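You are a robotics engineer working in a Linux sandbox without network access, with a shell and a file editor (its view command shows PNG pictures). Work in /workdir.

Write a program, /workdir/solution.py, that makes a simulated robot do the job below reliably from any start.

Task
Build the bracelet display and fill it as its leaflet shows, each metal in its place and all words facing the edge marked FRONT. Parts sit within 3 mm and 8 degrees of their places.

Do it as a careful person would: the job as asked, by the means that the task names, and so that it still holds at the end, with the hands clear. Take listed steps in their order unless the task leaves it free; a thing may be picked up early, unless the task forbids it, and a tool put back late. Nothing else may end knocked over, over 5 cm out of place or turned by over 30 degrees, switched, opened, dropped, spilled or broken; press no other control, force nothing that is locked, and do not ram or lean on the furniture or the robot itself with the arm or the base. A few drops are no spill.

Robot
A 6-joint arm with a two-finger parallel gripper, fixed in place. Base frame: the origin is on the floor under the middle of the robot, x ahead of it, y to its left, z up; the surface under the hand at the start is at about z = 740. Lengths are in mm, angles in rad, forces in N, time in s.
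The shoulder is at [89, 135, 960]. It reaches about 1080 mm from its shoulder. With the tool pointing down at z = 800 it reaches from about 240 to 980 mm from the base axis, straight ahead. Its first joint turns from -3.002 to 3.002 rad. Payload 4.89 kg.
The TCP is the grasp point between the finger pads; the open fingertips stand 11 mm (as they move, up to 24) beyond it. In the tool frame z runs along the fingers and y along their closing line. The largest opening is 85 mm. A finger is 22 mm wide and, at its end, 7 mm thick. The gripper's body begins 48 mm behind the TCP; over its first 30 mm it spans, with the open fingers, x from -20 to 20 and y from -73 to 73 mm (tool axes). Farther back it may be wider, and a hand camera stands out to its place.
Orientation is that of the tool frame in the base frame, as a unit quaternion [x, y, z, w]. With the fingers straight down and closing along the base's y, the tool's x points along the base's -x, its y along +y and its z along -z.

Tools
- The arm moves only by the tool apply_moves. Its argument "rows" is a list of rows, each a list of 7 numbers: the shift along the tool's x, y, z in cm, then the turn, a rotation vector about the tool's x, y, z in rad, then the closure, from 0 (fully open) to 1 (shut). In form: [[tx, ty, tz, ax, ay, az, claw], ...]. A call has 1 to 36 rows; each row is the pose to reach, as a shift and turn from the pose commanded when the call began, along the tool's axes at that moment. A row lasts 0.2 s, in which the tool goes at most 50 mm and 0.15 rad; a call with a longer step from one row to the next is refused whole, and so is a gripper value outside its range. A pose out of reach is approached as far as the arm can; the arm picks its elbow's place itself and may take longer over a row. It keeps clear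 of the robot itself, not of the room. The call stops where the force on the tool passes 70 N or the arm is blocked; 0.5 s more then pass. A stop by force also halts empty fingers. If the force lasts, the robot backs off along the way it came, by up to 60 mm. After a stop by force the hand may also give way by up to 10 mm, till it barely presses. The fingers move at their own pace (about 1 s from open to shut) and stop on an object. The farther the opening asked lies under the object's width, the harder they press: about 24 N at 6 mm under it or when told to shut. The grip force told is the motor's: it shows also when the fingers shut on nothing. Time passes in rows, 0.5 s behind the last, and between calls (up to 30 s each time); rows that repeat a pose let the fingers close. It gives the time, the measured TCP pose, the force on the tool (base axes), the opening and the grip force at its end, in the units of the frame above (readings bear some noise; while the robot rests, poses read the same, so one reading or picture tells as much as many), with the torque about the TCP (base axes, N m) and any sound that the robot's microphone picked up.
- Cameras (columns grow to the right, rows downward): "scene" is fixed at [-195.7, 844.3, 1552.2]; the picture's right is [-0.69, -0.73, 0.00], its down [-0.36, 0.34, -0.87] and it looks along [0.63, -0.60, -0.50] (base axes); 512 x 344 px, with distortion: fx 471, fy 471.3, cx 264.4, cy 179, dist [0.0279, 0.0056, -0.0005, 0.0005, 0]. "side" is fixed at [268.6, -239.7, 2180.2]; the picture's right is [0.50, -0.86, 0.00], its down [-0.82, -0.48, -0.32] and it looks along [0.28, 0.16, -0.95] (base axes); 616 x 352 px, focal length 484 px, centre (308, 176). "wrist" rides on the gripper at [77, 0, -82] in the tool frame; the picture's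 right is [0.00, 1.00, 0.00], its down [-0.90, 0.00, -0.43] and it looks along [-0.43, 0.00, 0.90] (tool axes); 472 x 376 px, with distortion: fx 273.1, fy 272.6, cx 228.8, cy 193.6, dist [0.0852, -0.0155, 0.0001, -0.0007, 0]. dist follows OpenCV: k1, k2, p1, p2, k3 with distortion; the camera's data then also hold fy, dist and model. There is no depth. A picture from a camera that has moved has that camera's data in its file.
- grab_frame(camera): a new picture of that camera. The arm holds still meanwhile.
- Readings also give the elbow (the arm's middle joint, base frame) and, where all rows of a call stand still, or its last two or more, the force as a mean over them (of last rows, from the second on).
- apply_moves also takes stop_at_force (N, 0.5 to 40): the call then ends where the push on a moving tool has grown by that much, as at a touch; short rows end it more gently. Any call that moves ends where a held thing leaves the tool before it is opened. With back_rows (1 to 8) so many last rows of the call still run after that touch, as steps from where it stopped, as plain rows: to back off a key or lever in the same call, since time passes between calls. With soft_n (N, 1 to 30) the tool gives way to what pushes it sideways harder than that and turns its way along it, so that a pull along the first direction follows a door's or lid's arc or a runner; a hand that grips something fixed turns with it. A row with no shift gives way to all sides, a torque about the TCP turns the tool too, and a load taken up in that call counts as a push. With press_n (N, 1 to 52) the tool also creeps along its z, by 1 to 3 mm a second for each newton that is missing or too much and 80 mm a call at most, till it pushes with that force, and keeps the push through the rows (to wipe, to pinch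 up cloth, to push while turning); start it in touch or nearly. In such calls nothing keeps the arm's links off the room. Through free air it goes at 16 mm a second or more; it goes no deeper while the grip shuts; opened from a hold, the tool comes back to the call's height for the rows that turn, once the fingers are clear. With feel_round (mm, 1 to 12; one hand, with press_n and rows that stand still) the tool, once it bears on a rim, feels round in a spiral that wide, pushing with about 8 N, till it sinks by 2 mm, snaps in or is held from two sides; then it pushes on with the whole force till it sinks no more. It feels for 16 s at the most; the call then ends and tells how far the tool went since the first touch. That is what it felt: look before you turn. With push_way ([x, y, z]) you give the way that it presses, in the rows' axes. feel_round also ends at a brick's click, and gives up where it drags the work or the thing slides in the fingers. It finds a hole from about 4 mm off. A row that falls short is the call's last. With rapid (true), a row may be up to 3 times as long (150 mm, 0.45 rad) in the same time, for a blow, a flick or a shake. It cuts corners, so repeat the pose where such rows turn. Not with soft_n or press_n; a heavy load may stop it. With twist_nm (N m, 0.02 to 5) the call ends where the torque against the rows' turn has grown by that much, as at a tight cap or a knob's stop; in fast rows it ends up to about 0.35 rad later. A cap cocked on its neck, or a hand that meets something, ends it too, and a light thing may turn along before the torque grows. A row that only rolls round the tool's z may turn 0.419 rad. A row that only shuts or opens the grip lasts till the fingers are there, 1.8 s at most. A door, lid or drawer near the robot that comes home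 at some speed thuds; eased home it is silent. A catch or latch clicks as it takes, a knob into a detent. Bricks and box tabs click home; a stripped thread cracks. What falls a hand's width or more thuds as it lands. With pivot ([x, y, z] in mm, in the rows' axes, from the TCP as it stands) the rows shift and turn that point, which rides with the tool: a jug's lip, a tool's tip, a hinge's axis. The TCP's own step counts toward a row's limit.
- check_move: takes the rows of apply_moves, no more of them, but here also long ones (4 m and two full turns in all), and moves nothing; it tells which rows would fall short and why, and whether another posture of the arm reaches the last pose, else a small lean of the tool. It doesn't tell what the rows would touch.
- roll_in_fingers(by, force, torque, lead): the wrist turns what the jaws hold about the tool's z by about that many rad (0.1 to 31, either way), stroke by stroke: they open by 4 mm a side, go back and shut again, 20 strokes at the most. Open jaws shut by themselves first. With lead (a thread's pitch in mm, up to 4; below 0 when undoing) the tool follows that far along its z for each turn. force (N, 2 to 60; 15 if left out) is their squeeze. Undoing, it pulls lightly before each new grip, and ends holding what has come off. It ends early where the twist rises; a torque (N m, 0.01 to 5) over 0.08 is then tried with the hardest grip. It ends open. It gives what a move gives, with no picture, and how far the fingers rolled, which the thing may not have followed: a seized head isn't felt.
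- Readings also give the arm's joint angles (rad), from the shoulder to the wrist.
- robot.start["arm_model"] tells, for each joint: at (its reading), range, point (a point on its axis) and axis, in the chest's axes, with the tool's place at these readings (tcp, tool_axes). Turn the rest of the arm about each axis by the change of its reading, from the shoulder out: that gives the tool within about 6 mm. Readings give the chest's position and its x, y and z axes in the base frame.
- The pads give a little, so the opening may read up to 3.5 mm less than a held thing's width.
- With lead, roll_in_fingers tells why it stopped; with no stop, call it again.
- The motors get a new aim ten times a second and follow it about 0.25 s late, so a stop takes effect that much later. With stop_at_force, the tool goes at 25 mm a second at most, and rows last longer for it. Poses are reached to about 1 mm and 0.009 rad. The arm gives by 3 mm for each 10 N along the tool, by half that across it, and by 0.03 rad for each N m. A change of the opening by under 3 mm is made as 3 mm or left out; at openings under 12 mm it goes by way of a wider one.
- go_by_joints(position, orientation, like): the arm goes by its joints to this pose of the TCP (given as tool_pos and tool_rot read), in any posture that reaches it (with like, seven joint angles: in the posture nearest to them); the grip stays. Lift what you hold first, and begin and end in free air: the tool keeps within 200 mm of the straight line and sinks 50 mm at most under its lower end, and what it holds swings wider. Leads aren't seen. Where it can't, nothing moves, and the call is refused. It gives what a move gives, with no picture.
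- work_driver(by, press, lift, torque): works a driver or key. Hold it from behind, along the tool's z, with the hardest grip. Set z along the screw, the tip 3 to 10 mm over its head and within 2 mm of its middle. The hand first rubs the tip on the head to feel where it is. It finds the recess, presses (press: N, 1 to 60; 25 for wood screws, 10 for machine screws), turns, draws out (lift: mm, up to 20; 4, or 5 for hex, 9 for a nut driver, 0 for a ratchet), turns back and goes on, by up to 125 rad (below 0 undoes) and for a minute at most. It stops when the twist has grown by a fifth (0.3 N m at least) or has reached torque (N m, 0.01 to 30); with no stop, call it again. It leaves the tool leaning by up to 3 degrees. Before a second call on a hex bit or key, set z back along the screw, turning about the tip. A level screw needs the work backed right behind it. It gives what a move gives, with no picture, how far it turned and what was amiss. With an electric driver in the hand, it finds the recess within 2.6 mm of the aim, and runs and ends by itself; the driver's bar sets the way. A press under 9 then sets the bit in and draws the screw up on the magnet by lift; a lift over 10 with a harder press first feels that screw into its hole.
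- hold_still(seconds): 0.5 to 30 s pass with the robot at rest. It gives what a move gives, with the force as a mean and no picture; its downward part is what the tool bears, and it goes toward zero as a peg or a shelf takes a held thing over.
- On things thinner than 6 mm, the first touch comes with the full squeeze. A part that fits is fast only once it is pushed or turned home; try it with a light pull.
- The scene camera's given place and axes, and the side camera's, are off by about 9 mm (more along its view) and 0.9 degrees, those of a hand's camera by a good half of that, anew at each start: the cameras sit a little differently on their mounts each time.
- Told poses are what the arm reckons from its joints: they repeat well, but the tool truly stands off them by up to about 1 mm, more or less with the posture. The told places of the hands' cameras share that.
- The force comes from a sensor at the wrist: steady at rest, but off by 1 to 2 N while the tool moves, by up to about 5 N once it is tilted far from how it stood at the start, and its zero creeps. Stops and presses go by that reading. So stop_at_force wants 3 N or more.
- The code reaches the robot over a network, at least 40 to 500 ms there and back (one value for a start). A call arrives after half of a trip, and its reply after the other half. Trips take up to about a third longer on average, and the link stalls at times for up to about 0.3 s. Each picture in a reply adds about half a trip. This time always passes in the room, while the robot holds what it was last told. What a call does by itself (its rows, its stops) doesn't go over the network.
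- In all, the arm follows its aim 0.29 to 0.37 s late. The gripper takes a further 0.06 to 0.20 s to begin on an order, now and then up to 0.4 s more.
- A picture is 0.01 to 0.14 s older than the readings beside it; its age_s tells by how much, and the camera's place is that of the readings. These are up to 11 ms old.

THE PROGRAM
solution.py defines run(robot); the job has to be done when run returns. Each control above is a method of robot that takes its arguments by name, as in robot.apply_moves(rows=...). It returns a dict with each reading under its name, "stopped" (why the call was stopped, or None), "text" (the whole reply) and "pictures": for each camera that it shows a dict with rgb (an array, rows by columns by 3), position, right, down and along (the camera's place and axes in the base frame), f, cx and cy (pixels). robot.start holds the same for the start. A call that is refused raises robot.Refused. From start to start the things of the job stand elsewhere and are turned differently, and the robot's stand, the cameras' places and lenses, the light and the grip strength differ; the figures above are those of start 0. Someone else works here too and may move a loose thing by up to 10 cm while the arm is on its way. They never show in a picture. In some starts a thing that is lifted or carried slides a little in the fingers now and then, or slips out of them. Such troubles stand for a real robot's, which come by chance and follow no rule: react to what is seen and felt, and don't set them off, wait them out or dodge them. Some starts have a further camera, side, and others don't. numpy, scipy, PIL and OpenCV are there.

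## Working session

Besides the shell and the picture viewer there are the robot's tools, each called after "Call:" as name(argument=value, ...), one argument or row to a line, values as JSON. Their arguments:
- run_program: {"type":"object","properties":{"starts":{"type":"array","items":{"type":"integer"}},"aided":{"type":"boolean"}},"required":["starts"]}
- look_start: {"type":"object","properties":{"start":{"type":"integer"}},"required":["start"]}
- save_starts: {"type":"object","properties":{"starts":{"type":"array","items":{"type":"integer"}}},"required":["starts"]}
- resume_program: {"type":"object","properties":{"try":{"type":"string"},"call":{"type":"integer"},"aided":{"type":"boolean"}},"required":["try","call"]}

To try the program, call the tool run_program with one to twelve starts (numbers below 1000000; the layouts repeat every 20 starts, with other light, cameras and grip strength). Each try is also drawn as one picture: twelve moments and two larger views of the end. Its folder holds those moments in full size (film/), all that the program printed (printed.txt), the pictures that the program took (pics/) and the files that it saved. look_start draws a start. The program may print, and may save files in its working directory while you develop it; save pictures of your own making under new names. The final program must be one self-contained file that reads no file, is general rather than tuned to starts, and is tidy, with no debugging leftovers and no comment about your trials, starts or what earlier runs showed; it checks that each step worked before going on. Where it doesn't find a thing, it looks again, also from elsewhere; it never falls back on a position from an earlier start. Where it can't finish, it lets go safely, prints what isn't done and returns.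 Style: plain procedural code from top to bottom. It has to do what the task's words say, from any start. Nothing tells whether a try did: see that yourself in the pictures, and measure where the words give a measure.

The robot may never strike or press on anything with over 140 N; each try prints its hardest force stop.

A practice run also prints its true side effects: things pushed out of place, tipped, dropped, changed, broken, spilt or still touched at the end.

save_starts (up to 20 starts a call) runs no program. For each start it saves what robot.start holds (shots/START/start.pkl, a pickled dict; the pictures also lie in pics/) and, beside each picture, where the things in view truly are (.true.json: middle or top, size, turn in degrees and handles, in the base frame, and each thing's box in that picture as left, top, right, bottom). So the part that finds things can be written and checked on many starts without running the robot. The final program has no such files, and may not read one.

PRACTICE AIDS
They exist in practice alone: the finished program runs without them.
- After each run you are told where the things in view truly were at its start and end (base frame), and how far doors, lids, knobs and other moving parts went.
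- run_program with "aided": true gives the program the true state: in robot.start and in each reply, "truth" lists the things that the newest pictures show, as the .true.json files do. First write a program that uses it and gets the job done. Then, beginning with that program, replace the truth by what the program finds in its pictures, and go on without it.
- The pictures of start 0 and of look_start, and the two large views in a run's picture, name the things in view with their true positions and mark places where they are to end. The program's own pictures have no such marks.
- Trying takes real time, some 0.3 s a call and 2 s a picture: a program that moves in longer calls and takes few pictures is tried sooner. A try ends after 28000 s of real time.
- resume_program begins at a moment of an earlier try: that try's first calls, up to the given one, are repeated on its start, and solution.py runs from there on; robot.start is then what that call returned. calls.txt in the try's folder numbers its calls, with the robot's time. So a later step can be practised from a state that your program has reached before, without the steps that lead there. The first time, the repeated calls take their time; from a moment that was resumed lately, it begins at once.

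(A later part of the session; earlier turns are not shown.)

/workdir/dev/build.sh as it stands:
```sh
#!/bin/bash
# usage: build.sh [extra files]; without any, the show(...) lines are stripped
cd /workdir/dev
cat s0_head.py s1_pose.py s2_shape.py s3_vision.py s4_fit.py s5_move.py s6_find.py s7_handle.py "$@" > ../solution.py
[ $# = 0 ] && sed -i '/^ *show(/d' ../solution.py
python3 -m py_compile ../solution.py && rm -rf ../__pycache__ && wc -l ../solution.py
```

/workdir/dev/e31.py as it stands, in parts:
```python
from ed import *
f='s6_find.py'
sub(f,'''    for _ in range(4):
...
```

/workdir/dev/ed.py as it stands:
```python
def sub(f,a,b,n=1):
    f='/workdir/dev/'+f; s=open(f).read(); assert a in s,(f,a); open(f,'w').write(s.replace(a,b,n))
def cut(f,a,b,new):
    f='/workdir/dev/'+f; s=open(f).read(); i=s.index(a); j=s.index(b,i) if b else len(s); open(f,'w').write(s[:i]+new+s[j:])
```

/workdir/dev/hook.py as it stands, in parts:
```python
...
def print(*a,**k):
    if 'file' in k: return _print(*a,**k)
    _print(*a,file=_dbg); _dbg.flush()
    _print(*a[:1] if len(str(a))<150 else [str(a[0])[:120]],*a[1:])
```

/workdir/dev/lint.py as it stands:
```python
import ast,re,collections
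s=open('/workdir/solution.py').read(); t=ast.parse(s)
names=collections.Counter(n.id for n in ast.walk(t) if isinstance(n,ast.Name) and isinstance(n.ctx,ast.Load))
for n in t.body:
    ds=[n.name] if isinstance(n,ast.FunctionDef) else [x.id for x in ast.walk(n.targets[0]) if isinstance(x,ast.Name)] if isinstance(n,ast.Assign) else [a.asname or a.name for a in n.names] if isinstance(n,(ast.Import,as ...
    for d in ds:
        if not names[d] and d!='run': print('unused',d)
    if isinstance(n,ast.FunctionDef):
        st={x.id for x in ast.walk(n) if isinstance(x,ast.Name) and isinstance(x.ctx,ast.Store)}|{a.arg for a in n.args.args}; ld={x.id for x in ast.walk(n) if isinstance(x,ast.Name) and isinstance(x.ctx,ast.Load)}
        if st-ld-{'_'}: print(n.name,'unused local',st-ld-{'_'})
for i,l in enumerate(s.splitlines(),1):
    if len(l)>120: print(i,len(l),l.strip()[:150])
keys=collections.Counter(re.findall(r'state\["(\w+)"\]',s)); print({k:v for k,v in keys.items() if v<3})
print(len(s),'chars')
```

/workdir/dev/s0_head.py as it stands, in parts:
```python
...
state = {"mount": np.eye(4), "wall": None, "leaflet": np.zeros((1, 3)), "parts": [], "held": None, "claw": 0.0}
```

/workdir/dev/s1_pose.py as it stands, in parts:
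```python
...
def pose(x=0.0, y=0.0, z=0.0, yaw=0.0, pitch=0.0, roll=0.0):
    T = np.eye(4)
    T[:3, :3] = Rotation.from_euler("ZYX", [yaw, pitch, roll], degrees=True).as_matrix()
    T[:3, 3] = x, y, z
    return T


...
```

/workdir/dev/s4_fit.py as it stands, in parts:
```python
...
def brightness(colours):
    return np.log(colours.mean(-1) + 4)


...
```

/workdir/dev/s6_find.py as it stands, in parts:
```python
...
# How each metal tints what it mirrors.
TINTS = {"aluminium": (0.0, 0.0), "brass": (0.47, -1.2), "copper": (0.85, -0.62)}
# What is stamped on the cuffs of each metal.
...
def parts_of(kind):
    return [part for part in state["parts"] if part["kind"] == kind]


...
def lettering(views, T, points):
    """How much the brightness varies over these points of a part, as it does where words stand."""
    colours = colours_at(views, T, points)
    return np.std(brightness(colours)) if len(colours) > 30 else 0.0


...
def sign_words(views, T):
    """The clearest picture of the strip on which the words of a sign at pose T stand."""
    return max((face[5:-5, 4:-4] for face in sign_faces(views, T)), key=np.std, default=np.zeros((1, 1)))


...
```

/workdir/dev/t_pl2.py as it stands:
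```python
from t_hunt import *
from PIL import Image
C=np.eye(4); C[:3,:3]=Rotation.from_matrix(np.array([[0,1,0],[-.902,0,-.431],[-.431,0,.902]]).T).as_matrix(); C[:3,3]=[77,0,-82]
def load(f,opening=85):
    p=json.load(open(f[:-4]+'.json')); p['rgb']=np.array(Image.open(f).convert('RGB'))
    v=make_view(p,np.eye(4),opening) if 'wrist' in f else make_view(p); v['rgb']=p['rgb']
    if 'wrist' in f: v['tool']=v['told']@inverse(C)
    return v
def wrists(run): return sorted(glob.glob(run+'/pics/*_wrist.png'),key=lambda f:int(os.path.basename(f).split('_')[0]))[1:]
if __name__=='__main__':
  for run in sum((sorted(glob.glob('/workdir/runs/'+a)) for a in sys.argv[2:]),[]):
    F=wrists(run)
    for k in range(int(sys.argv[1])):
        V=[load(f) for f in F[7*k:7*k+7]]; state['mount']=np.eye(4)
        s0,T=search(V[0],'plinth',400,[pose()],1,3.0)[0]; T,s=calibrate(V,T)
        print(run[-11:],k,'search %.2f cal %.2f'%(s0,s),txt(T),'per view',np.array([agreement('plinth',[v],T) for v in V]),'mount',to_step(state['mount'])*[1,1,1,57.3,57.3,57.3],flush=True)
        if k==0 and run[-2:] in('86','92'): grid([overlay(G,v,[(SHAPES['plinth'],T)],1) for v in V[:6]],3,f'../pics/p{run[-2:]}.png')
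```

```bash
cd /workdir/dev; cat > e32.py <<'E'
from ed import *
f='s6_find.py'
sub(f,'"""How much the brightness varies over these points of a part, as it does where words stand."""','"""How much the brightness changes from one of these points of a part to the next, as it does where words stand."""')
sub(f,'return np.std(brightness(colours)) if len','return np.abs(np.diff(brightness(colours))).mean() if len')
E
python3 e32.py; sed -n '/^def way_up_merit/,/^def find_plinth/p' s6_find.py
cat > t_pl7.py <<'E'
from t_pl2 import *
import re
R=[];Q=[]
for r in sorted(glob.glob('/workdir/runs/03[5679]*/state.pkl')):
    run=os.path.dirname(r); L=pickle.load(open(run+'/log00.pkl','rb')); k=next((i for i,e in enumerate(L) if any(p['kind']=='sign' for p in e['state']['parts'])),None)
    if k is None: continue
    state.update(L[k]['state']); V=L[k-3:k]
    for e in V: e['image']=cv2.GaussianBlur(400*(np.asarray(e['rgb'],np.float32)/255)**2.2,(0,0),0.6); e['held']=[]
    T=parts_of('sign')[0]['pose']; R.append([k,sign_words(V,T).std(),sign_words(V,T@pose(yaw=180)).std()])
    st=pickle.load(open(r,'rb'))
    for c in st['parts']:
        if c['kind']=='cuff':
            t=np.median(c['tints'],0); d={m:np.linalg.norm(t-x) for m,x in TINTS.items()}; Q.append([d.pop(c['metal']),min(d.values())]); Q[-1].append(Q[-1][1]-Q[-1][0])
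print('look, sign front, back'); print(np.percentile(R,[0,10,50,90,100],axis=0)); print('own, other, margin'); print(np.percentile(Q,[0,2,10,50,90,100],axis=0))
E
python3 t_pl7.py
```

```text
def way_up_merit(part, views, T):
    """How well a pose suits a step's pegs, a former's socket and bevel, or the words on a cuff or the sign."""
    kind, others = part["kind"], hiding(part)
    around = [(SHAPES[kind], T), *others]
    if kind == "step":
        return agreement("pegs", views, T, around) + 0.2 * (tilt_of(T) > 120)
    if kind == "former":
        return (agreement(kind, views, T, others) + 0.4 * agreement("socket", views, T, around)
                + 0.17 * (tilt_of(T) < 60) - 0.03 * overlap(kind, T, others))
    if kind == "cuff":
        return sum(max(word_match(WORDS[part["metal"]], view, T), 0.45) for view in views) + 0.04 * (tilt_of(T) < 60)
    matches = [cv2.matchTemplate(strokes_of(face), part["words"], cv2.TM_CCOEFF_NORMED)
               for face in sign_faces(views, T)]
    return sum(match.max() - 0.4 for match in matches) - apart(T, part["last_held"])[1] / 2000


def tell_way_up(part, views):
    """Chooses among the poses in which a part has much the same outline."""
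    kind, T = part["kind"], part["pose"]
    if kind in FLIPS:
        poses = [T @ turn for turn in (SIGN_TURNS if kind == "sign" else (pose(), FLIPS[kind]))]
        if kind == "former":
            poses[1], _ = fit(kind, views, [(poses[1:], LOOSE)], hiding(part))
        part["pose"] = max(poses, key=lambda turned: way_up_merit(part, views, turned))
        show(f"  way up {tilt_of(part['pose']):.0f} " + " ".join(f"{way_up_merit(part, views, X):.2f}" for X in poses))


def in_sight(part, views):
    """Whether the views together show nearly all of a part."""
    points = transform(part["pose"], SHAPES[part["kind"]]["edges"][::4, :3])
    seen = [project(view, points)[1] & ~blocked(view, points, hiding(part)) for view in views]
    return np.any(seen, axis=0).mean() > 0.8


def follow_tray(views):
    """Keeps track of the tray by the sign that stands in it."""
    guesses = [pose(*sign["pose"][:2, 3], TABLE, yaw_of(sign["pose"])) @ pose(y=-35)
               for sign in parts_of("sign") if not sign["handled"]]
    known = parts_of("tray")
    T, score = fit("tray", views, [(guesses + [tray["pose"] for tray in known], LYING)], hiding(*known))
    if score > 0.25 or (guesses and not known):
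        state["parts"] = all_but(*known)
        add_part("tray", T, views)
    show(f"  tray {score:.2f}", T)


def take_stock(views, kinds):
    """Forgets the loose parts that are gone from their places, and adds those that are new."""
    for kind in kinds:
        for part in parts_of(kind):
            if not part["placed"] and in_sight(part, views) and not refit(part, views):
                if part["handled"]:
                    part["fallen"] = True
                else:
                    state["parts"] = all_but(part)
        if len(parts_of(kind)) < COUNT[kind]:
            discover(kind, views)
    name_metals(parts_of("cuff"), views)
    if "sign" in kinds:
        follow_tray(views)
    show("  metals " + " ".join(f"{c['metal'][:2]}{np.round(np.median(c['tints'], axis=0), 2)}" for c in parts_of("cuff")))


def find_plinth(robot):
look, sign front, back
[[19.    0.78  0.  ]
 [19.    0.88  0.  ]
 [19.    0.91  0.  ]
 [19.    0.96  0.  ]
 [19.    0.98  0.  ]]
own, other, margin
[[ 0.01  0.01 -1.04]
 [ 0.01  0.47  0.03]
 [ 0.04  0.52  0.29]
 [ 0.14  0.86  0.67]
 [ 0.31  1.11  1.05]
 [ 1.04  1.17  1.05]]
```

```bash
cd /workdir/dev; cat > t_pl8.py <<'E'
from t_pl2 import *
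for r in sorted(glob.glob('/workdir/runs/03[5679]*/state.pkl')):
    st=pickle.load(open(r,'rb')); C=[c for c in st['parts'] if c['kind']=='cuff']; bad=False
    for c in C:
        t=np.median(c['tints'],0); d={m:np.linalg.norm(t-x) for m,x in TINTS.items()}; own=d.pop(c['metal']); bad|=min(d.values())-own<.15
    if bad: print(r[14:25],' '.join(f"{c['metal'][:2]}{np.median(c['tints'],0)}n{len(c['tints'])}" for c in C))
E
python3 t_pl8.py
```

```text
035_start38 br[ 0.4  -0.94]n204 al[-0.02 -0.05]n277 br[ 0.52 -1.18]n345 al[ 0.01 -0.01]n291 co[ 1.04 -0.55]n240 co[ 0.01 -0.  ]n780
036_start43 br[ 0.39 -0.77]n121 al[ 0.02 -0.02]n440 co[ 1.04 -0.53]n190 co[ 1.03 -0.59]n161 br[ 0.56 -1.26]n443 al[-0.    0.01]n686
036_start44 br[ 0.37 -0.74]n94 al[-0.1   0.01]n81 br[ 0.52 -1.05]n182 co[ 1.03 -0.56]n166 al[-0.   -0.02]n166 co[ 0.97 -0.34]n112
036_start47 al[-0.02 -0.01]n95 co[ 0.82 -0.26]n87 br[ 0.47 -0.91]n179 co[ 0.99 -0.41]n181 al[ 0.04 -0.09]n165 br[ 0.36 -0.76]n49
036_start48 al[-0.1   0.05]n119 br[ 0.37 -0.72]n134 br[ 0.5  -0.82]n342 co[ 1.01 -0.25]n219 al[-0.01  0.03]n459 co[ 0.95 -0.25]n191
037_start52 br[ 0.36 -0.73]n98 co[ 0.85 -0.32]n114 al[ 0.01 -0.03]n171 al[-0.01  0.02]n154 br[ 0.46 -0.86]n197 co[ 0.98 -0.32]n157
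037_start59 co[ 0.84 -0.37]n133 al[-0.06  0.02]n174 br[ 0.51 -1.11]n300 br[ 0.41 -0.8 ]n72 al[ 0.03 -0.05]n60 co[ 0.87 -0.47]n153
039_start79 al[-0.08  0.02]n114 br[ 0.52 -1.13]n255 al[ 0.01 -0.  ]n293 br[ 0.43 -0.83]n63 co[ 0.86 -0.41]n46 co[ 0.8  -0.43]n48
```

```bash
cd /workdir/dev; cat > t_pl9.py <<'E'
from t_pl2 import *
D={m:[] for m in TINTS}
for r in sorted(glob.glob('/workdir/runs/03[5679]*/state.pkl')):
    if '035_start38' in r: continue
    for c in pickle.load(open(r,'rb'))['parts']:
        if c['kind']=='cuff': D[c['metal']].append(np.median(c['tints'],0))
N={m:np.mean(v,0).round(2) for m,v in D.items()}; print(N)
for name,X in (('old',TINTS),('new',N)):
    print(name,{m:round(min(min(np.linalg.norm(t-X[k]) for k in X if k!=m)-np.linalg.norm(t-X[m]) for t in v),2) for m,v in D.items()})
E
python3 t_pl9.py
```

```text
{'aluminium': array([-0.02, -0.01]), 'brass': array([ 0.48, -1.06]), 'copper': array([ 0.94, -0.47])}
old {'aluminium': np.float64(0.76), 'brass': np.float64(-0.0), 'copper': np.float64(0.33)}
new {'aluminium': np.float64(0.78), 'brass': np.float64(0.26), 'copper': np.float64(0.37)}
```

```bash
cd /workdir/dev; python3 - <<'E'
from ed import *
sub('s6_find.py','"brass": (0.47, -1.2), "copper": (0.85, -0.62)','"brass": (0.48, -1.06), "copper": (0.94, -0.47)')
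E
./build.sh; python3 lint.py; awk 'length>120' ../solution.py | wc -l; cp s[0-7]_*.py ../solution.py old/final3/; md5sum ../solution.py
```

```text
1997 ../solution.py
{'claw': 2, 'tool_in_camera': 2, 'plinth_red': 2, 'front_views': 2}
96748 chars
0
5762824697462d4d7d7eb3aac113c9af  ../solution.py
```

Call:
run_program(
  starts=[86,92,93,94,96,97,98,99,100,101,102,106],
)

```text
start 86: the program ran to its end; ended at 1740 s after 956 calls; force stops 0; side effects: none; picture: runs/041_start86/film.png
truly, at the start (base frame, mm): display plinth middle [664.0, -102.0, 749.0], turned 8.0 degrees; stepped side middle [759.0, 190.0, 815.0], turned -5.0 degrees; cuff former middle [715.0, -335.0, 761.0], turned -90.0 degrees; aluminium wide cuff middle [450.0, -318.0, 747.0], turned 34.0 degrees; stepped side middle [801.0, 186.0, 815.0], turned -5.0 degrees; cuff former middle [715.0, -425.0, 761.0], turned -90.0 degrees; brass wide cuff middle [572.0, -391.0, 755.0], turned 24.0 degrees; cuff former middle [715.0, -515.0, 761.0], turned -90.0 degrees; cuff former middle [785.0, -515.0, 761.0], turned -90.0 degrees; display step middle [647.0, 198.0, 766.0], turned -95.0 degrees; cuff former middle [798.0, -350.0, 761.0], turned 103.0 degrees; copper wide cuff middle [594.0, -530.0, 755.0], turned -80.0 degrees; display step middle [567.0, 205.0, 766.0], turned -95.0 degrees; cuff former middle [785.0, -425.0, 761.0], turned -90.0 degrees; aluminium wide cuff middle [642.0, -319.0, 755.0], turned 172.0 degrees; brass wide cuff middle [643.0, -425.0, 755.0], turned -90.0 degrees
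truly, at the end (base frame, mm): display plinth middle [664.0, -102.0, 749.0], turned 8.0 degrees; stepped side middle [776.0, -85.0, 809.0], turned 9.0 degrees; cuff former middle [727.0, -69.0, 842.0], turned -172.0 degrees; aluminium wide cuff middle [605.0, -169.0, 800.0], turned 8.0 degrees; stepped side middle [552.0, -117.0, 809.0], turned 9.0 degrees; cuff former middle [660.0, -79.0, 842.0], turned -171.0 degrees; brass wide cuff middle [672.0, -160.0, 800.0], turned 8.0 degrees; cuff former middle [739.0, -148.0, 806.0], turned -171.0 degrees; cuff former middle [605.0, -168.0, 806.0], turned -172.0 degrees; display step middle [660.0, -79.0, 828.0], turned -172.0 degrees; cuff former middle [593.0, -88.0, 842.0], turned 8.0 degrees; copper wide cuff middle [593.0, -91.0, 836.0], turned 8.0 degrees; display step middle [672.0, -158.0, 792.0], turned -172.0 degrees; cuff former middle [672.0, -158.0, 806.0], turned -172.0 degrees; aluminium wide cuff middle [660.0, -81.0, 836.0], turned 9.0 degrees; brass wide cuff middle [728.0, -70.0, 836.0], turned 9.0 degrees
The display is built and filled.

start 92: the program ran to its end; ended at 1633 s after 997 calls; force stops 0; side effects: none; picture: runs/041_start92/film.png
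truly, at the start (base frame, mm): display plinth middle [522.0, 420.0, 749.0], turned -35.0 degrees; stepped side middle [338.0, 734.0, 815.0], turned 54.0 degrees; cuff former middle [707.0, 304.0, 761.0], turned -45.0 degrees; aluminium wide cuff middle [607.0, 203.0, 755.0], turned -45.0 degrees; stepped side middle [362.0, 768.0, 815.0], turned 54.0 degrees; cuff former middle [771.0, 240.0, 761.0], turned -45.0 degrees; brass wide cuff middle [490.0, 190.0, 747.0], turned 72.0 degrees; cuff former middle [747.0, 13.0, 759.0], turned -151.0 degrees; cuff former middle [915.0, 255.0, 759.0], turned 9.0 degrees; display step middle [273.0, 643.0, 766.0], turned -36.0 degrees; cuff former middle [757.0, 353.0, 761.0], turned -45.0 degrees; copper wide cuff middle [783.0, 126.0, 755.0], turned -45.0 degrees; display step middle [226.0, 578.0, 766.0], turned -36.0 degrees; cuff former middle [882.0, 145.0, 759.0], turned -12.0 degrees; aluminium wide cuff middle [656.0, 253.0, 755.0], turned -45.0 degrees; brass wide cuff middle [720.0, 189.0, 755.0], turned -45.0 degrees
truly, at the end (base frame, mm): display plinth middle [522.0, 420.0, 749.0], turned -36.0 degrees; stepped side middle [614.0, 354.0, 809.0], turned -35.0 degrees; cuff former middle [433.0, 412.0, 806.0], turned 145.0 degrees; aluminium wide cuff middle [432.0, 411.0, 800.0], turned -35.0 degrees; stepped side middle [430.0, 486.0, 809.0], turned -36.0 degrees; cuff former middle [488.0, 373.0, 806.0], turned 145.0 degrees; brass wide cuff middle [487.0, 371.0, 800.0], turned -37.0 degrees; cuff former middle [589.0, 398.0, 842.0], turned 144.0 degrees; cuff former middle [535.0, 438.0, 842.0], turned -35.0 degrees; display step middle [534.0, 438.0, 828.0], turned 144.0 degrees; cuff former middle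 [544.0, 333.0, 806.0], turned 145.0 degrees; copper wide cuff middle [479.0, 476.0, 836.0], turned -37.0 degrees; display step middle [488.0, 373.0, 792.0], turned 145.0 degrees; cuff former middle [479.0, 478.0, 842.0], turned 144.0 degrees; aluminium wide cuff middle [534.0, 436.0, 836.0], turned -35.0 degrees; brass wide cuff middle [588.0, 397.0, 836.0], turned -35.0 degrees
The display is built and filled.

start 93: the program ran to its end; ended at 2187 s after 1099 calls; force stops 0; side effects: none; picture: runs/041_start93/film.png
truly, at the start (base frame, mm): display plinth middle [556.0, 460.0, 749.0], turned -39.0 degrees; stepped side middle [408.0, 741.0, 815.0], turned 45.0 degrees; cuff former middle [723.0, 356.0, 761.0], turned -118.0 degrees; aluminium wide cuff middle [571.0, 120.0, 747.0], turned 160.0 degrees; stepped side middle [438.0, 770.0, 815.0], turned 45.0 degrees; cuff former middle [779.0, 298.0, 761.0], turned 97.0 degrees; brass wide cuff middle [706.0, 175.0, 755.0], turned -45.0 degrees; cuff former middle [870.0, 212.0, 761.0], turned -45.0 degrees; cuff former middle [960.0, 222.0, 758.0], turned -173.0 degrees; display step middle [329.0, 661.0, 766.0], turned -45.0 degrees; cuff former middle [792.0, 389.0, 761.0], turned -45.0 degrees; copper wide cuff middle [819.0, 161.0, 755.0], turned -45.0 degrees; display step middle [272.0, 605.0, 766.0], turned -45.0 degrees; cuff former middle [856.0, 325.0, 761.0], turned -45.0 degrees; aluminium wide cuff middle [666.0, 240.0, 755.0], turned 66.0 degrees; brass wide cuff middle [755.0, 225.0, 755.0], turned -45.0 degrees
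truly, at the end (base frame, mm): display plinth middle [556.0, 460.0, 749.0], turned -39.0 degrees; stepped side middle [644.0, 389.0, 809.0], turned -39.0 degrees; cuff former middle [570.0, 477.0, 842.0], turned 140.0 degrees; aluminium wide cuff middle [466.0, 458.0, 800.0], turned -39.0 degrees; stepped side middle [469.0, 532.0, 809.0], turned -39.0 degrees; cuff former middle [519.0, 416.0, 806.0], turned -39.0 degrees; brass wide cuff middle [518.0, 415.0, 800.0], turned -39.0 degrees; cuff former middle [467.0, 459.0, 806.0], turned 141.0 degrees; cuff former middle [623.0, 434.0, 842.0], turned 141.0 degrees; display step middle [570.0, 477.0, 828.0], turned 141.0 degrees; cuff former middle [518.0, 521.0, 842.0], turned 141.0 degrees; copper wide cuff middle [516.0, 519.0, 836.0], turned -40.0 degrees; display step middle [519.0, 416.0, 792.0], turned 141.0 degrees; cuff former middle [572.0, 373.0, 806.0], turned 141.0 degrees; aluminium wide cuff middle [568.0, 476.0, 836.0], turned -37.0 degrees; brass wide cuff middle [621.0, 432.0, 836.0], turned -39.0 degrees
The cuff slipped out of the fingers.
The display is built and filled.

start 94: the program ran to its end; ended at 1847 s after 1086 calls; force stops 0; side effects: none; picture: runs/041_start94/film.png
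truly, at the start (base frame, mm): display plinth middle [488.0, 460.0, 749.0], turned -45.0 degrees; stepped side middle [344.0, 732.0, 815.0], turned 46.0 degrees; cuff former middle [672.0, 339.0, 761.0], turned -45.0 degrees; aluminium wide cuff middle [534.0, 247.0, 754.0], turned 16.0 degrees; stepped side middle [373.0, 763.0, 815.0], turned 46.0 degrees; cuff former middle [735.0, 276.0, 761.0], turned -45.0 degrees; brass wide cuff middle [513.0, 117.0, 747.0], turned 94.0 degrees; cuff former middle [799.0, 212.0, 761.0], turned -45.0 degrees; cuff former middle [872.0, 279.0, 761.0], turned 67.0 degrees; display step middle [267.0, 651.0, 766.0], turned -44.0 degrees; cuff former middle [710.0, 406.0, 761.0], turned -150.0 degrees; copper wide cuff middle [748.0, 161.0, 755.0], turned -45.0 degrees; display step middle [212.0, 593.0, 766.0], turned -44.0 degrees; cuff former middle [785.0, 325.0, 761.0], turned -45.0 degrees; aluminium wide cuff middle [590.0, 316.0, 755.0], turned -146.0 degrees; brass wide cuff middle [684.0, 225.0, 755.0], turned -45.0 degrees
truly, at the end (base frame, mm): display plinth middle [488.0, 460.0, 749.0], turned -45.0 degrees; stepped side middle [568.0, 380.0, 809.0], turned -45.0 degrees; cuff former middle [495.0, 370.0, 806.0], turned 135.0 degrees; aluminium wide cuff middle [502.0, 474.0, 836.0], turned -43.0 degrees; stepped side middle [408.0, 540.0, 809.0], turned -45.0 degrees; cuff former middle [456.0, 524.0, 842.0], turned 135.0 degrees; brass wide cuff middle [445.0, 417.0, 800.0], turned -45.0 degrees; cuff former middle [399.0, 467.0, 806.0], turned 134.0 degrees; cuff former middle [447.0, 418.0, 806.0], turned -45.0 degrees; display step middle [504.0, 475.0, 828.0], turned 135.0 degrees; cuff former middle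 [552.0, 427.0, 842.0], turned 135.0 degrees; copper wide cuff middle [493.0, 368.0, 800.0], turned -46.0 degrees; display step middle [447.0, 419.0, 792.0], turned 135.0 degrees; cuff former middle [504.0, 475.0, 842.0], turned 135.0 degrees; aluminium wide cuff middle [398.0, 466.0, 800.0], turned -48.0 degrees; brass wide cuff middle [551.0, 426.0, 836.0], turned -45.0 degrees
The former slipped out of the fingers.
The display is built and filled.

start 96: the program ran to its end; ended at 1910 s after 1123 calls; force stops 0; side effects: none; picture: runs/041_start96/film.png
truly, at the start (base frame, mm): display plinth middle [521.0, 415.0, 749.0], turned -130.0 degrees; stepped side middle [389.0, 688.0, 815.0], turned 48.0 degrees; cuff former middle [723.0, 296.0, 761.0], turned -45.0 degrees; aluminium wide cuff middle [547.0, 184.0, 752.0], turned -155.0 degrees; stepped side middle [417.0, 719.0, 815.0], turned 48.0 degrees; cuff former middle [771.0, 240.0, 761.0], turned -45.0 degrees; brass wide cuff middle [670.0, 140.0, 755.0], turned -45.0 degrees; cuff former middle [834.0, 177.0, 761.0], turned -45.0 degrees; cuff former middle [922.0, 230.0, 761.0], turned -80.0 degrees; display step middle [314.0, 605.0, 766.0], turned -42.0 degrees; cuff former middle [740.0, 377.0, 761.0], turned -34.0 degrees; copper wide cuff middle [783.0, 126.0, 755.0], turned -45.0 degrees; display step middle [261.0, 545.0, 766.0], turned -42.0 degrees; cuff former middle [829.0, 346.0, 759.0], turned 66.0 degrees; aluminium wide cuff middle [656.0, 253.0, 755.0], turned -45.0 degrees; brass wide cuff middle [720.0, 189.0, 755.0], turned -45.0 degrees
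truly, at the end (base frame, mm): display plinth middle [520.0, 415.0, 749.0], turned -130.0 degrees; stepped side middle [447.0, 329.0, 809.0], turned -130.0 degrees; cuff former middle [582.0, 453.0, 842.0], turned -131.0 degrees; aluminium wide cuff middle [536.0, 404.0, 836.0], turned -127.0 degrees; stepped side middle [594.0, 501.0, 809.0], turned -131.0 degrees; cuff former middle [521.0, 504.0, 806.0], turned -131.0 degrees; brass wide cuff middle [476.0, 454.0, 800.0], turned -131.0 degrees; cuff former middle [477.0, 453.0, 806.0], turned -131.0 degrees; cuff former middle [433.0, 401.0, 806.0], turned -132.0 degrees; display step middle [538.0, 401.0, 828.0], turned -131.0 degrees; cuff former middle [538.0, 402.0, 842.0], turned -131.0 degrees; copper wide cuff middle [581.0, 454.0, 836.0], turned -132.0 degrees; display step middle [477.0, 453.0, 792.0], turned -131.0 degrees; cuff former middle [494.0, 350.0, 842.0], turned 49.0 degrees; aluminium wide cuff middle [520.0, 505.0, 800.0], turned -130.0 degrees; brass wide cuff middle [493.0, 351.0, 836.0], turned -130.0 degrees
The cuff slipped out of the fingers.
The display is built and filled.

start 97: the program ran to its end; ended at 1890 s after 1003 calls; force stops 0; side effects: none; picture: runs/041_start97/film.png
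truly, at the start (base frame, mm): display plinth middle [537.0, 334.0, 749.0], turned -138.0 degrees; stepped side middle [435.0, 643.0, 815.0], turned 55.0 degrees; cuff former middle [743.0, 269.0, 761.0], turned -45.0 degrees; aluminium wide cuff middle [559.0, 72.0, 747.0], turned -24.0 degrees; stepped side middle [459.0, 677.0, 815.0], turned 55.0 degrees; cuff former middle [806.0, 205.0, 761.0], turned -45.0 degrees; brass wide cuff middle [621.0, 185.0, 755.0], turned 37.0 degrees; cuff former middle [907.0, 98.0, 758.0], turned -3.0 degrees; cuff former middle [951.0, 169.0, 761.0], turned -113.0 degrees; display step middle [371.0, 551.0, 766.0], turned -35.0 degrees; cuff former middle [778.0, 339.0, 761.0], turned 112.0 degrees; copper wide cuff middle [810.0, 50.0, 755.0], turned 76.0 degrees; display step middle [325.0, 485.0, 766.0], turned -35.0 degrees; cuff former middle [856.0, 254.0, 761.0], turned -45.0 degrees; aluminium wide cuff middle [692.0, 218.0, 755.0], turned -45.0 degrees; brass wide cuff middle [755.0, 154.0, 755.0], turned -45.0 degrees
truly, at the end (base frame, mm): display plinth middle [537.0, 334.0, 749.0], turned -138.0 degrees; stepped side middle [454.0, 257.0, 809.0], turned -138.0 degrees; cuff former middle [498.0, 376.0, 806.0], turned -137.0 degrees; aluminium wide cuff middle [548.0, 423.0, 800.0], turned -137.0 degrees; stepped side middle [621.0, 409.0, 809.0], turned -138.0 degrees; cuff former middle [552.0, 317.0, 842.0], turned -137.0 degrees; brass wide cuff middle [497.0, 377.0, 800.0], turned -137.0 degrees; cuff former middle [502.0, 271.0, 842.0], turned 43.0 degrees; cuff former middle [603.0, 363.0, 842.0], turned -137.0 degrees; display step middle [553.0, 317.0, 828.0], turned -138.0 degrees; cuff former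 middle [549.0, 421.0, 806.0], turned 43.0 degrees; copper wide cuff middle [447.0, 332.0, 800.0], turned -140.0 degrees; display step middle [498.0, 376.0, 792.0], turned -138.0 degrees; cuff former middle [448.0, 330.0, 806.0], turned -137.0 degrees; aluminium wide cuff middle [550.0, 318.0, 836.0], turned -137.0 degrees; brass wide cuff middle [500.0, 272.0, 836.0], turned -137.0 degrees
The display is built and filled.

start 98: the program ran to its end; ended at 1696 s after 1035 calls; force stops 0; side effects: none; picture: runs/041_start98/film.png
truly, at the start (base frame, mm): display plinth middle [512.0, -488.0, 749.0], turned 122.0 degrees; stepped side middle [803.0, -346.0, 815.0], turned -51.0 degrees; cuff former middle [410.0, -672.0, 761.0], turned -135.0 degrees; aluminium wide cuff middle [304.0, -553.0, 755.0], turned 27.0 degrees; stepped side middle [829.0, -379.0, 815.0], turned -51.0 degrees; cuff former middle [346.0, -735.0, 761.0], turned -135.0 degrees; brass wide cuff middle [162.0, -574.0, 747.0], turned -87.0 degrees; cuff former middle [283.0, -799.0, 761.0], turned -135.0 degrees; cuff former middle [332.0, -849.0, 761.0], turned -135.0 degrees; display step middle [732.0, -259.0, 766.0], turned -141.0 degrees; cuff former middle [460.0, -721.0, 761.0], turned -135.0 degrees; copper wide cuff middle [164.0, -708.0, 755.0], turned -82.0 degrees; display step middle [681.0, -197.0, 766.0], turned -141.0 degrees; cuff former middle [399.0, -809.0, 761.0], turned -102.0 degrees; aluminium wide cuff middle [359.0, -621.0, 755.0], turned -135.0 degrees; brass wide cuff middle [296.0, -684.0, 755.0], turned -135.0 degrees
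truly, at the end (base frame, mm): display plinth middle [512.0, -488.0, 749.0], turned 122.0 degrees; stepped side middle [452.0, -392.0, 809.0], turned 122.0 degrees; cuff former middle [458.0, -442.0, 842.0], turned 122.0 degrees; aluminium wide cuff middle [496.0, -499.0, 836.0], turned 123.0 degrees; stepped side middle [572.0, -584.0, 809.0], turned 122.0 degrees; cuff former middle [562.0, -457.0, 806.0], turned 122.0 degrees; brass wide cuff middle [564.0, -456.0, 800.0], turned 122.0 degrees; cuff former middle [525.0, -400.0, 806.0], turned 122.0 degrees; cuff former middle [494.0, -500.0, 842.0], turned 122.0 degrees; display step middle [493.0, -500.0, 828.0], turned 122.0 degrees; cuff former middle [530.0, -557.0, 842.0], turned 122.0 degrees; copper wide cuff middle [527.0, -399.0, 800.0], turned 120.0 degrees; display step middle [561.0, -457.0, 792.0], turned 122.0 degrees; cuff former middle [597.0, -515.0, 806.0], turned 123.0 degrees; aluminium wide cuff middle [600.0, -514.0, 800.0], turned 122.0 degrees; brass wide cuff middle [460.0, -441.0, 836.0], turned 122.0 degrees
The display is built and filled.

start 99: the program ran to its end; ended at 2289 s after 1154 calls; force stops 0; side effects: none; picture: runs/041_start99/film.png
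truly, at the start (base frame, mm): display plinth middle [392.0, 523.0, 749.0], turned -39.0 degrees; stepped side middle [263.0, 820.0, 815.0], turned 46.0 degrees; cuff former middle [592.0, 431.0, 761.0], turned -10.0 degrees; aluminium wide cuff middle [373.0, 278.0, 747.0], turned -109.0 degrees; stepped side middle [292.0, 850.0, 815.0], turned 46.0 degrees; cuff former middle [665.0, 346.0, 761.0], turned -45.0 degrees; brass wide cuff middle [535.0, 106.0, 747.0], turned -16.0 degrees; cuff former middle [728.0, 283.0, 761.0], turned -45.0 degrees; cuff former middle [804.0, 305.0, 761.0], turned 170.0 degrees; display step middle [186.0, 739.0, 766.0], turned -44.0 degrees; cuff former middle [632.0, 516.0, 759.0], turned 45.0 degrees; copper wide cuff middle [644.0, 165.0, 755.0], turned 54.0 degrees; display step middle [130.0, 681.0, 766.0], turned -44.0 degrees; cuff former middle [714.0, 396.0, 761.0], turned -45.0 degrees; aluminium wide cuff middle [550.0, 359.0, 755.0], turned -45.0 degrees; brass wide cuff middle [614.0, 296.0, 755.0], turned -45.0 degrees
truly, at the end (base frame, mm): display plinth middle [392.0, 523.0, 749.0], turned -39.0 degrees; stepped side middle [479.0, 452.0, 809.0], turned -39.0 degrees; cuff former middle [353.0, 583.0, 842.0], turned -40.0 degrees; aluminium wide cuff middle [301.0, 521.0, 800.0], turned -38.0 degrees; stepped side middle [304.0, 595.0, 809.0], turned -39.0 degrees; cuff former middle [407.0, 540.0, 842.0], turned 141.0 degrees; brass wide cuff middle [458.0, 495.0, 836.0], turned -40.0 degrees; cuff former middle [408.0, 436.0, 806.0], turned 141.0 degrees; cuff former middle [302.0, 522.0, 806.0], turned 141.0 degrees; display step middle [406.0, 541.0, 828.0], turned 141.0 degrees; cuff former middle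 [459.0, 498.0, 842.0], turned -40.0 degrees; copper wide cuff middle [351.0, 582.0, 836.0], turned -44.0 degrees; display step middle [355.0, 479.0, 792.0], turned 141.0 degrees; cuff former middle [356.0, 479.0, 806.0], turned 140.0 degrees; aluminium wide cuff middle [405.0, 539.0, 836.0], turned -39.0 degrees; brass wide cuff middle [355.0, 478.0, 800.0], turned -40.0 degrees
The former slipped out of the fingers.
The display is built and filled.

start 100: the program ran to its end; ended at 1908 s after 1086 calls; force stops 0; side effects: none; picture: runs/041_start100/film.png
truly, at the start (base frame, mm): display plinth middle [667.0, -17.0, 749.0], turned -169.0 degrees; stepped side middle [758.0, 305.0, 815.0], turned -8.0 degrees; cuff former middle [715.0, -235.0, 761.0], turned -90.0 degrees; aluminium wide cuff middle [573.0, -235.0, 755.0], turned -90.0 degrees; stepped side middle [799.0, 299.0, 815.0], turned -8.0 degrees; cuff former middle [715.0, -325.0, 761.0], turned -90.0 degrees; brass wide cuff middle [563.0, -359.0, 755.0], turned -123.0 degrees; cuff former middle [720.0, -432.0, 761.0], turned 9.0 degrees; cuff former middle [813.0, -447.0, 761.0], turned -25.0 degrees; display step middle [647.0, 319.0, 766.0], turned -98.0 degrees; cuff former middle [785.0, -235.0, 761.0], turned -90.0 degrees; copper wide cuff middle [643.0, -415.0, 755.0], turned -90.0 degrees; display step middle [567.0, 330.0, 766.0], turned -98.0 degrees; cuff former middle [785.0, -325.0, 761.0], turned -90.0 degrees; aluminium wide cuff middle [643.0, -235.0, 755.0], turned -90.0 degrees; brass wide cuff middle [643.0, -325.0, 755.0], turned -90.0 degrees
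truly, at the end (base frame, mm): display plinth middle [667.0, -17.0, 749.0], turned -169.0 degrees; stepped side middle [556.0, -38.0, 809.0], turned -169.0 degrees; cuff former middle [605.0, -52.0, 842.0], turned -169.0 degrees; aluminium wide cuff middle [672.0, -37.0, 836.0], turned -169.0 degrees; stepped side middle [778.0, 4.0, 809.0], turned -169.0 degrees; cuff former middle [671.0, -39.0, 842.0], turned -169.0 degrees; brass wide cuff middle [605.0, -49.0, 836.0], turned -167.0 degrees; cuff former middle [657.0, 40.0, 806.0], turned 11.0 degrees; cuff former middle [723.0, 53.0, 806.0], turned 11.0 degrees; display step middle [672.0, -40.0, 828.0], turned -169.0 degrees; cuff former middle [738.0, -27.0, 842.0], turned -169.0 degrees; copper wide cuff middle [738.0, -25.0, 836.0], turned -168.0 degrees; display step middle [657.0, 40.0, 792.0], turned -169.0 degrees; cuff former middle [590.0, 27.0, 806.0], turned -169.0 degrees; aluminium wide cuff middle [723.0, 54.0, 800.0], turned -166.0 degrees; brass wide cuff middle [656.0, 42.0, 800.0], turned -169.0 degrees
The former slipped out of the fingers.
The display is built and filled.

start 101: the program ran to its end; ended at 2526 s after 1517 calls; force stops 0; side effects: none; picture: runs/041_start101/film.png
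truly, at the start (base frame, mm): display plinth middle [478.0, 462.0, 749.0], turned -41.0 degrees; stepped side middle [302.0, 773.0, 815.0], turned 45.0 degrees; cuff former middle [672.0, 339.0, 761.0], turned -45.0 degrees; aluminium wide cuff middle [444.0, 242.0, 747.0], turned -13.0 degrees; stepped side middle [332.0, 802.0, 815.0], turned 45.0 degrees; cuff former middle [735.0, 276.0, 761.0], turned -45.0 degrees; brass wide cuff middle [558.0, 221.0, 755.0], turned 122.0 degrees; cuff former middle [818.0, 241.0, 761.0], turned -68.0 degrees; cuff former middle [914.0, 269.0, 758.0], turned 55.0 degrees; display step middle [223.0, 694.0, 766.0], turned -45.0 degrees; cuff former middle [703.0, 403.0, 761.0], turned 24.0 degrees; copper wide cuff middle [630.0, 5.0, 747.0], turned -53.0 degrees; display step middle [166.0, 638.0, 766.0], turned -45.0 degrees; cuff former middle [785.0, 171.0, 761.0], turned 123.0 degrees; aluminium wide cuff middle [601.0, 317.0, 755.0], turned -126.0 degrees; brass wide cuff middle [660.0, 166.0, 755.0], turned 80.0 degrees
truly, at the end (base frame, mm): display plinth middle [478.0, 462.0, 749.0], turned -41.0 degrees; stepped side middle [563.0, 388.0, 809.0], turned -41.0 degrees; cuff former middle [388.0, 463.0, 806.0], turned 139.0 degrees; aluminium wide cuff middle [491.0, 476.0, 836.0], turned -40.0 degrees; stepped side middle [392.0, 536.0, 809.0], turned -41.0 degrees; cuff former middle [493.0, 478.0, 842.0], turned 139.0 degrees; brass wide cuff middle [542.0, 432.0, 836.0], turned -41.0 degrees; cuff former middle [490.0, 373.0, 806.0], turned 139.0 degrees; cuff former middle [544.0, 434.0, 842.0], turned -44.0 degrees; display step middle [493.0, 478.0, 828.0], turned 139.0 degrees; cuff former middle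 [441.0, 523.0, 842.0], turned -41.0 degrees; copper wide cuff middle [489.0, 372.0, 800.0], turned -40.0 degrees; display step middle [440.0, 418.0, 792.0], turned 139.0 degrees; cuff former middle [440.0, 418.0, 806.0], turned -41.0 degrees; aluminium wide cuff middle [386.0, 462.0, 800.0], turned -41.0 degrees; brass wide cuff middle [438.0, 416.0, 800.0], turned -41.0 degrees
The former slipped out of the fingers.
The cuff slipped out of the fingers.
The cuff slipped out of the fingers.
The display is built and filled.

start 102: the program ran to its end; ended at 2023 s after 976 calls; force stops 0; side effects: none; picture: runs/041_start102/film.png
truly, at the start (base frame, mm): display plinth middle [680.0, -121.0, 749.0], turned 82.0 degrees; stepped side middle [761.0, 217.0, 815.0], turned -2.0 degrees; cuff former middle [715.0, -335.0, 761.0], turned -90.0 degrees; aluminium wide cuff middle [470.0, -321.0, 747.0], turned -10.0 degrees; stepped side middle [803.0, 216.0, 815.0], turned -2.0 degrees; cuff former middle [715.0, -425.0, 761.0], turned -90.0 degrees; brass wide cuff middle [558.0, -512.0, 755.0], turned -44.0 degrees; cuff former middle [715.0, -515.0, 761.0], turned -90.0 degrees; cuff former middle [785.0, -515.0, 761.0], turned -90.0 degrees; display step middle [649.0, 220.0, 766.0], turned -92.0 degrees; cuff former middle [816.0, -339.0, 761.0], turned 91.0 degrees; copper wide cuff middle [643.0, -515.0, 755.0], turned -90.0 degrees; display step middle [569.0, 223.0, 766.0], turned -92.0 degrees; cuff former middle [818.0, -435.0, 761.0], turned 23.0 degrees; aluminium wide cuff middle [621.0, -323.0, 755.0], turned -80.0 degrees; brass wide cuff middle [643.0, -425.0, 755.0], turned -90.0 degrees
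truly, at the end (base frame, mm): display plinth middle [680.0, -121.0, 749.0], turned 82.0 degrees; stepped side middle [695.0, -9.0, 809.0], turned 82.0 degrees; cuff former middle [727.0, -195.0, 806.0], turned 82.0 degrees; aluminium wide cuff middle [729.0, -196.0, 800.0], turned 84.0 degrees; stepped side middle [664.0, -233.0, 809.0], turned 82.0 degrees; cuff former middle [745.0, -61.0, 806.0], turned 82.0 degrees; brass wide cuff middle [737.0, -129.0, 800.0], turned 79.0 degrees; cuff former middle [647.0, -185.0, 842.0], turned 82.0 degrees; cuff former middle [666.0, -51.0, 842.0], turned 82.0 degrees; display step middle [657.0, -118.0, 828.0], turned 82.0 degrees; cuff former middle [657.0, -118.0, 842.0], turned -98.0 degrees; copper wide cuff middle [649.0, -186.0, 836.0], turned 80.0 degrees; display step middle [736.0, -128.0, 792.0], turned 82.0 degrees; cuff former middle [736.0, -128.0, 806.0], turned -97.0 degrees; aluminium wide cuff middle [659.0, -119.0, 836.0], turned 81.0 degrees; brass wide cuff middle [668.0, -51.0, 836.0], turned 82.0 degrees
The display is built and filled.

start 106: the program ran to its end; ended at 2380 s after 1261 calls; force stops 0; side effects: none; picture: runs/041_start106/film.png
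truly, at the start (base frame, mm): display plinth middle [664.0, -102.0, 749.0], turned 8.0 degrees; stepped side middle [759.0, 190.0, 815.0], turned -5.0 degrees; cuff former middle [715.0, -335.0, 761.0], turned -90.0 degrees; aluminium wide cuff middle [450.0, -318.0, 747.0], turned 34.0 degrees; stepped side middle [801.0, 186.0, 815.0], turned -5.0 degrees; cuff former middle [715.0, -425.0, 761.0], turned -90.0 degrees; brass wide cuff middle [572.0, -391.0, 755.0], turned 24.0 degrees; cuff former middle [715.0, -515.0, 761.0], turned -90.0 degrees; cuff former middle [785.0, -515.0, 761.0], turned -90.0 degrees; display step middle [647.0, 198.0, 766.0], turned -95.0 degrees; cuff former middle [798.0, -350.0, 761.0], turned 103.0 degrees; copper wide cuff middle [594.0, -530.0, 755.0], turned -80.0 degrees; display step middle [567.0, 205.0, 766.0], turned -95.0 degrees; cuff former middle [785.0, -425.0, 761.0], turned -90.0 degrees; aluminium wide cuff middle [642.0, -319.0, 755.0], turned 172.0 degrees; brass wide cuff middle [643.0, -425.0, 755.0], turned -90.0 degrees
truly, at the end (base frame, mm): display plinth middle [664.0, -102.0, 749.0], turned 8.0 degrees; stepped side middle [775.0, -85.0, 809.0], turned 8.0 degrees; cuff former middle [728.0, -70.0, 842.0], turned -172.0 degrees; aluminium wide cuff middle [605.0, -171.0, 800.0], turned 7.0 degrees; stepped side middle [552.0, -118.0, 809.0], turned 8.0 degrees; cuff former middle [739.0, -149.0, 806.0], turned -171.0 degrees; brass wide cuff middle [672.0, -161.0, 800.0], turned 10.0 degrees; cuff former middle [594.0, -90.0, 842.0], turned -172.0 degrees; cuff former middle [661.0, -80.0, 842.0], turned -172.0 degrees; display step middle [661.0, -80.0, 828.0], turned -172.0 degrees; cuff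 former middle [672.0, -158.0, 806.0], turned 9.0 degrees; copper wide cuff middle [594.0, -92.0, 836.0], turned 6.0 degrees; display step middle [672.0, -159.0, 792.0], turned -171.0 degrees; cuff former middle [605.0, -169.0, 806.0], turned -172.0 degrees; aluminium wide cuff middle [662.0, -82.0, 836.0], turned 9.0 degrees; brass wide cuff middle [727.0, -72.0, 836.0], turned 9.0 degrees
The former slipped out of the fingers.
The sign slipped out of the fingers.
The display is built and filled.
```

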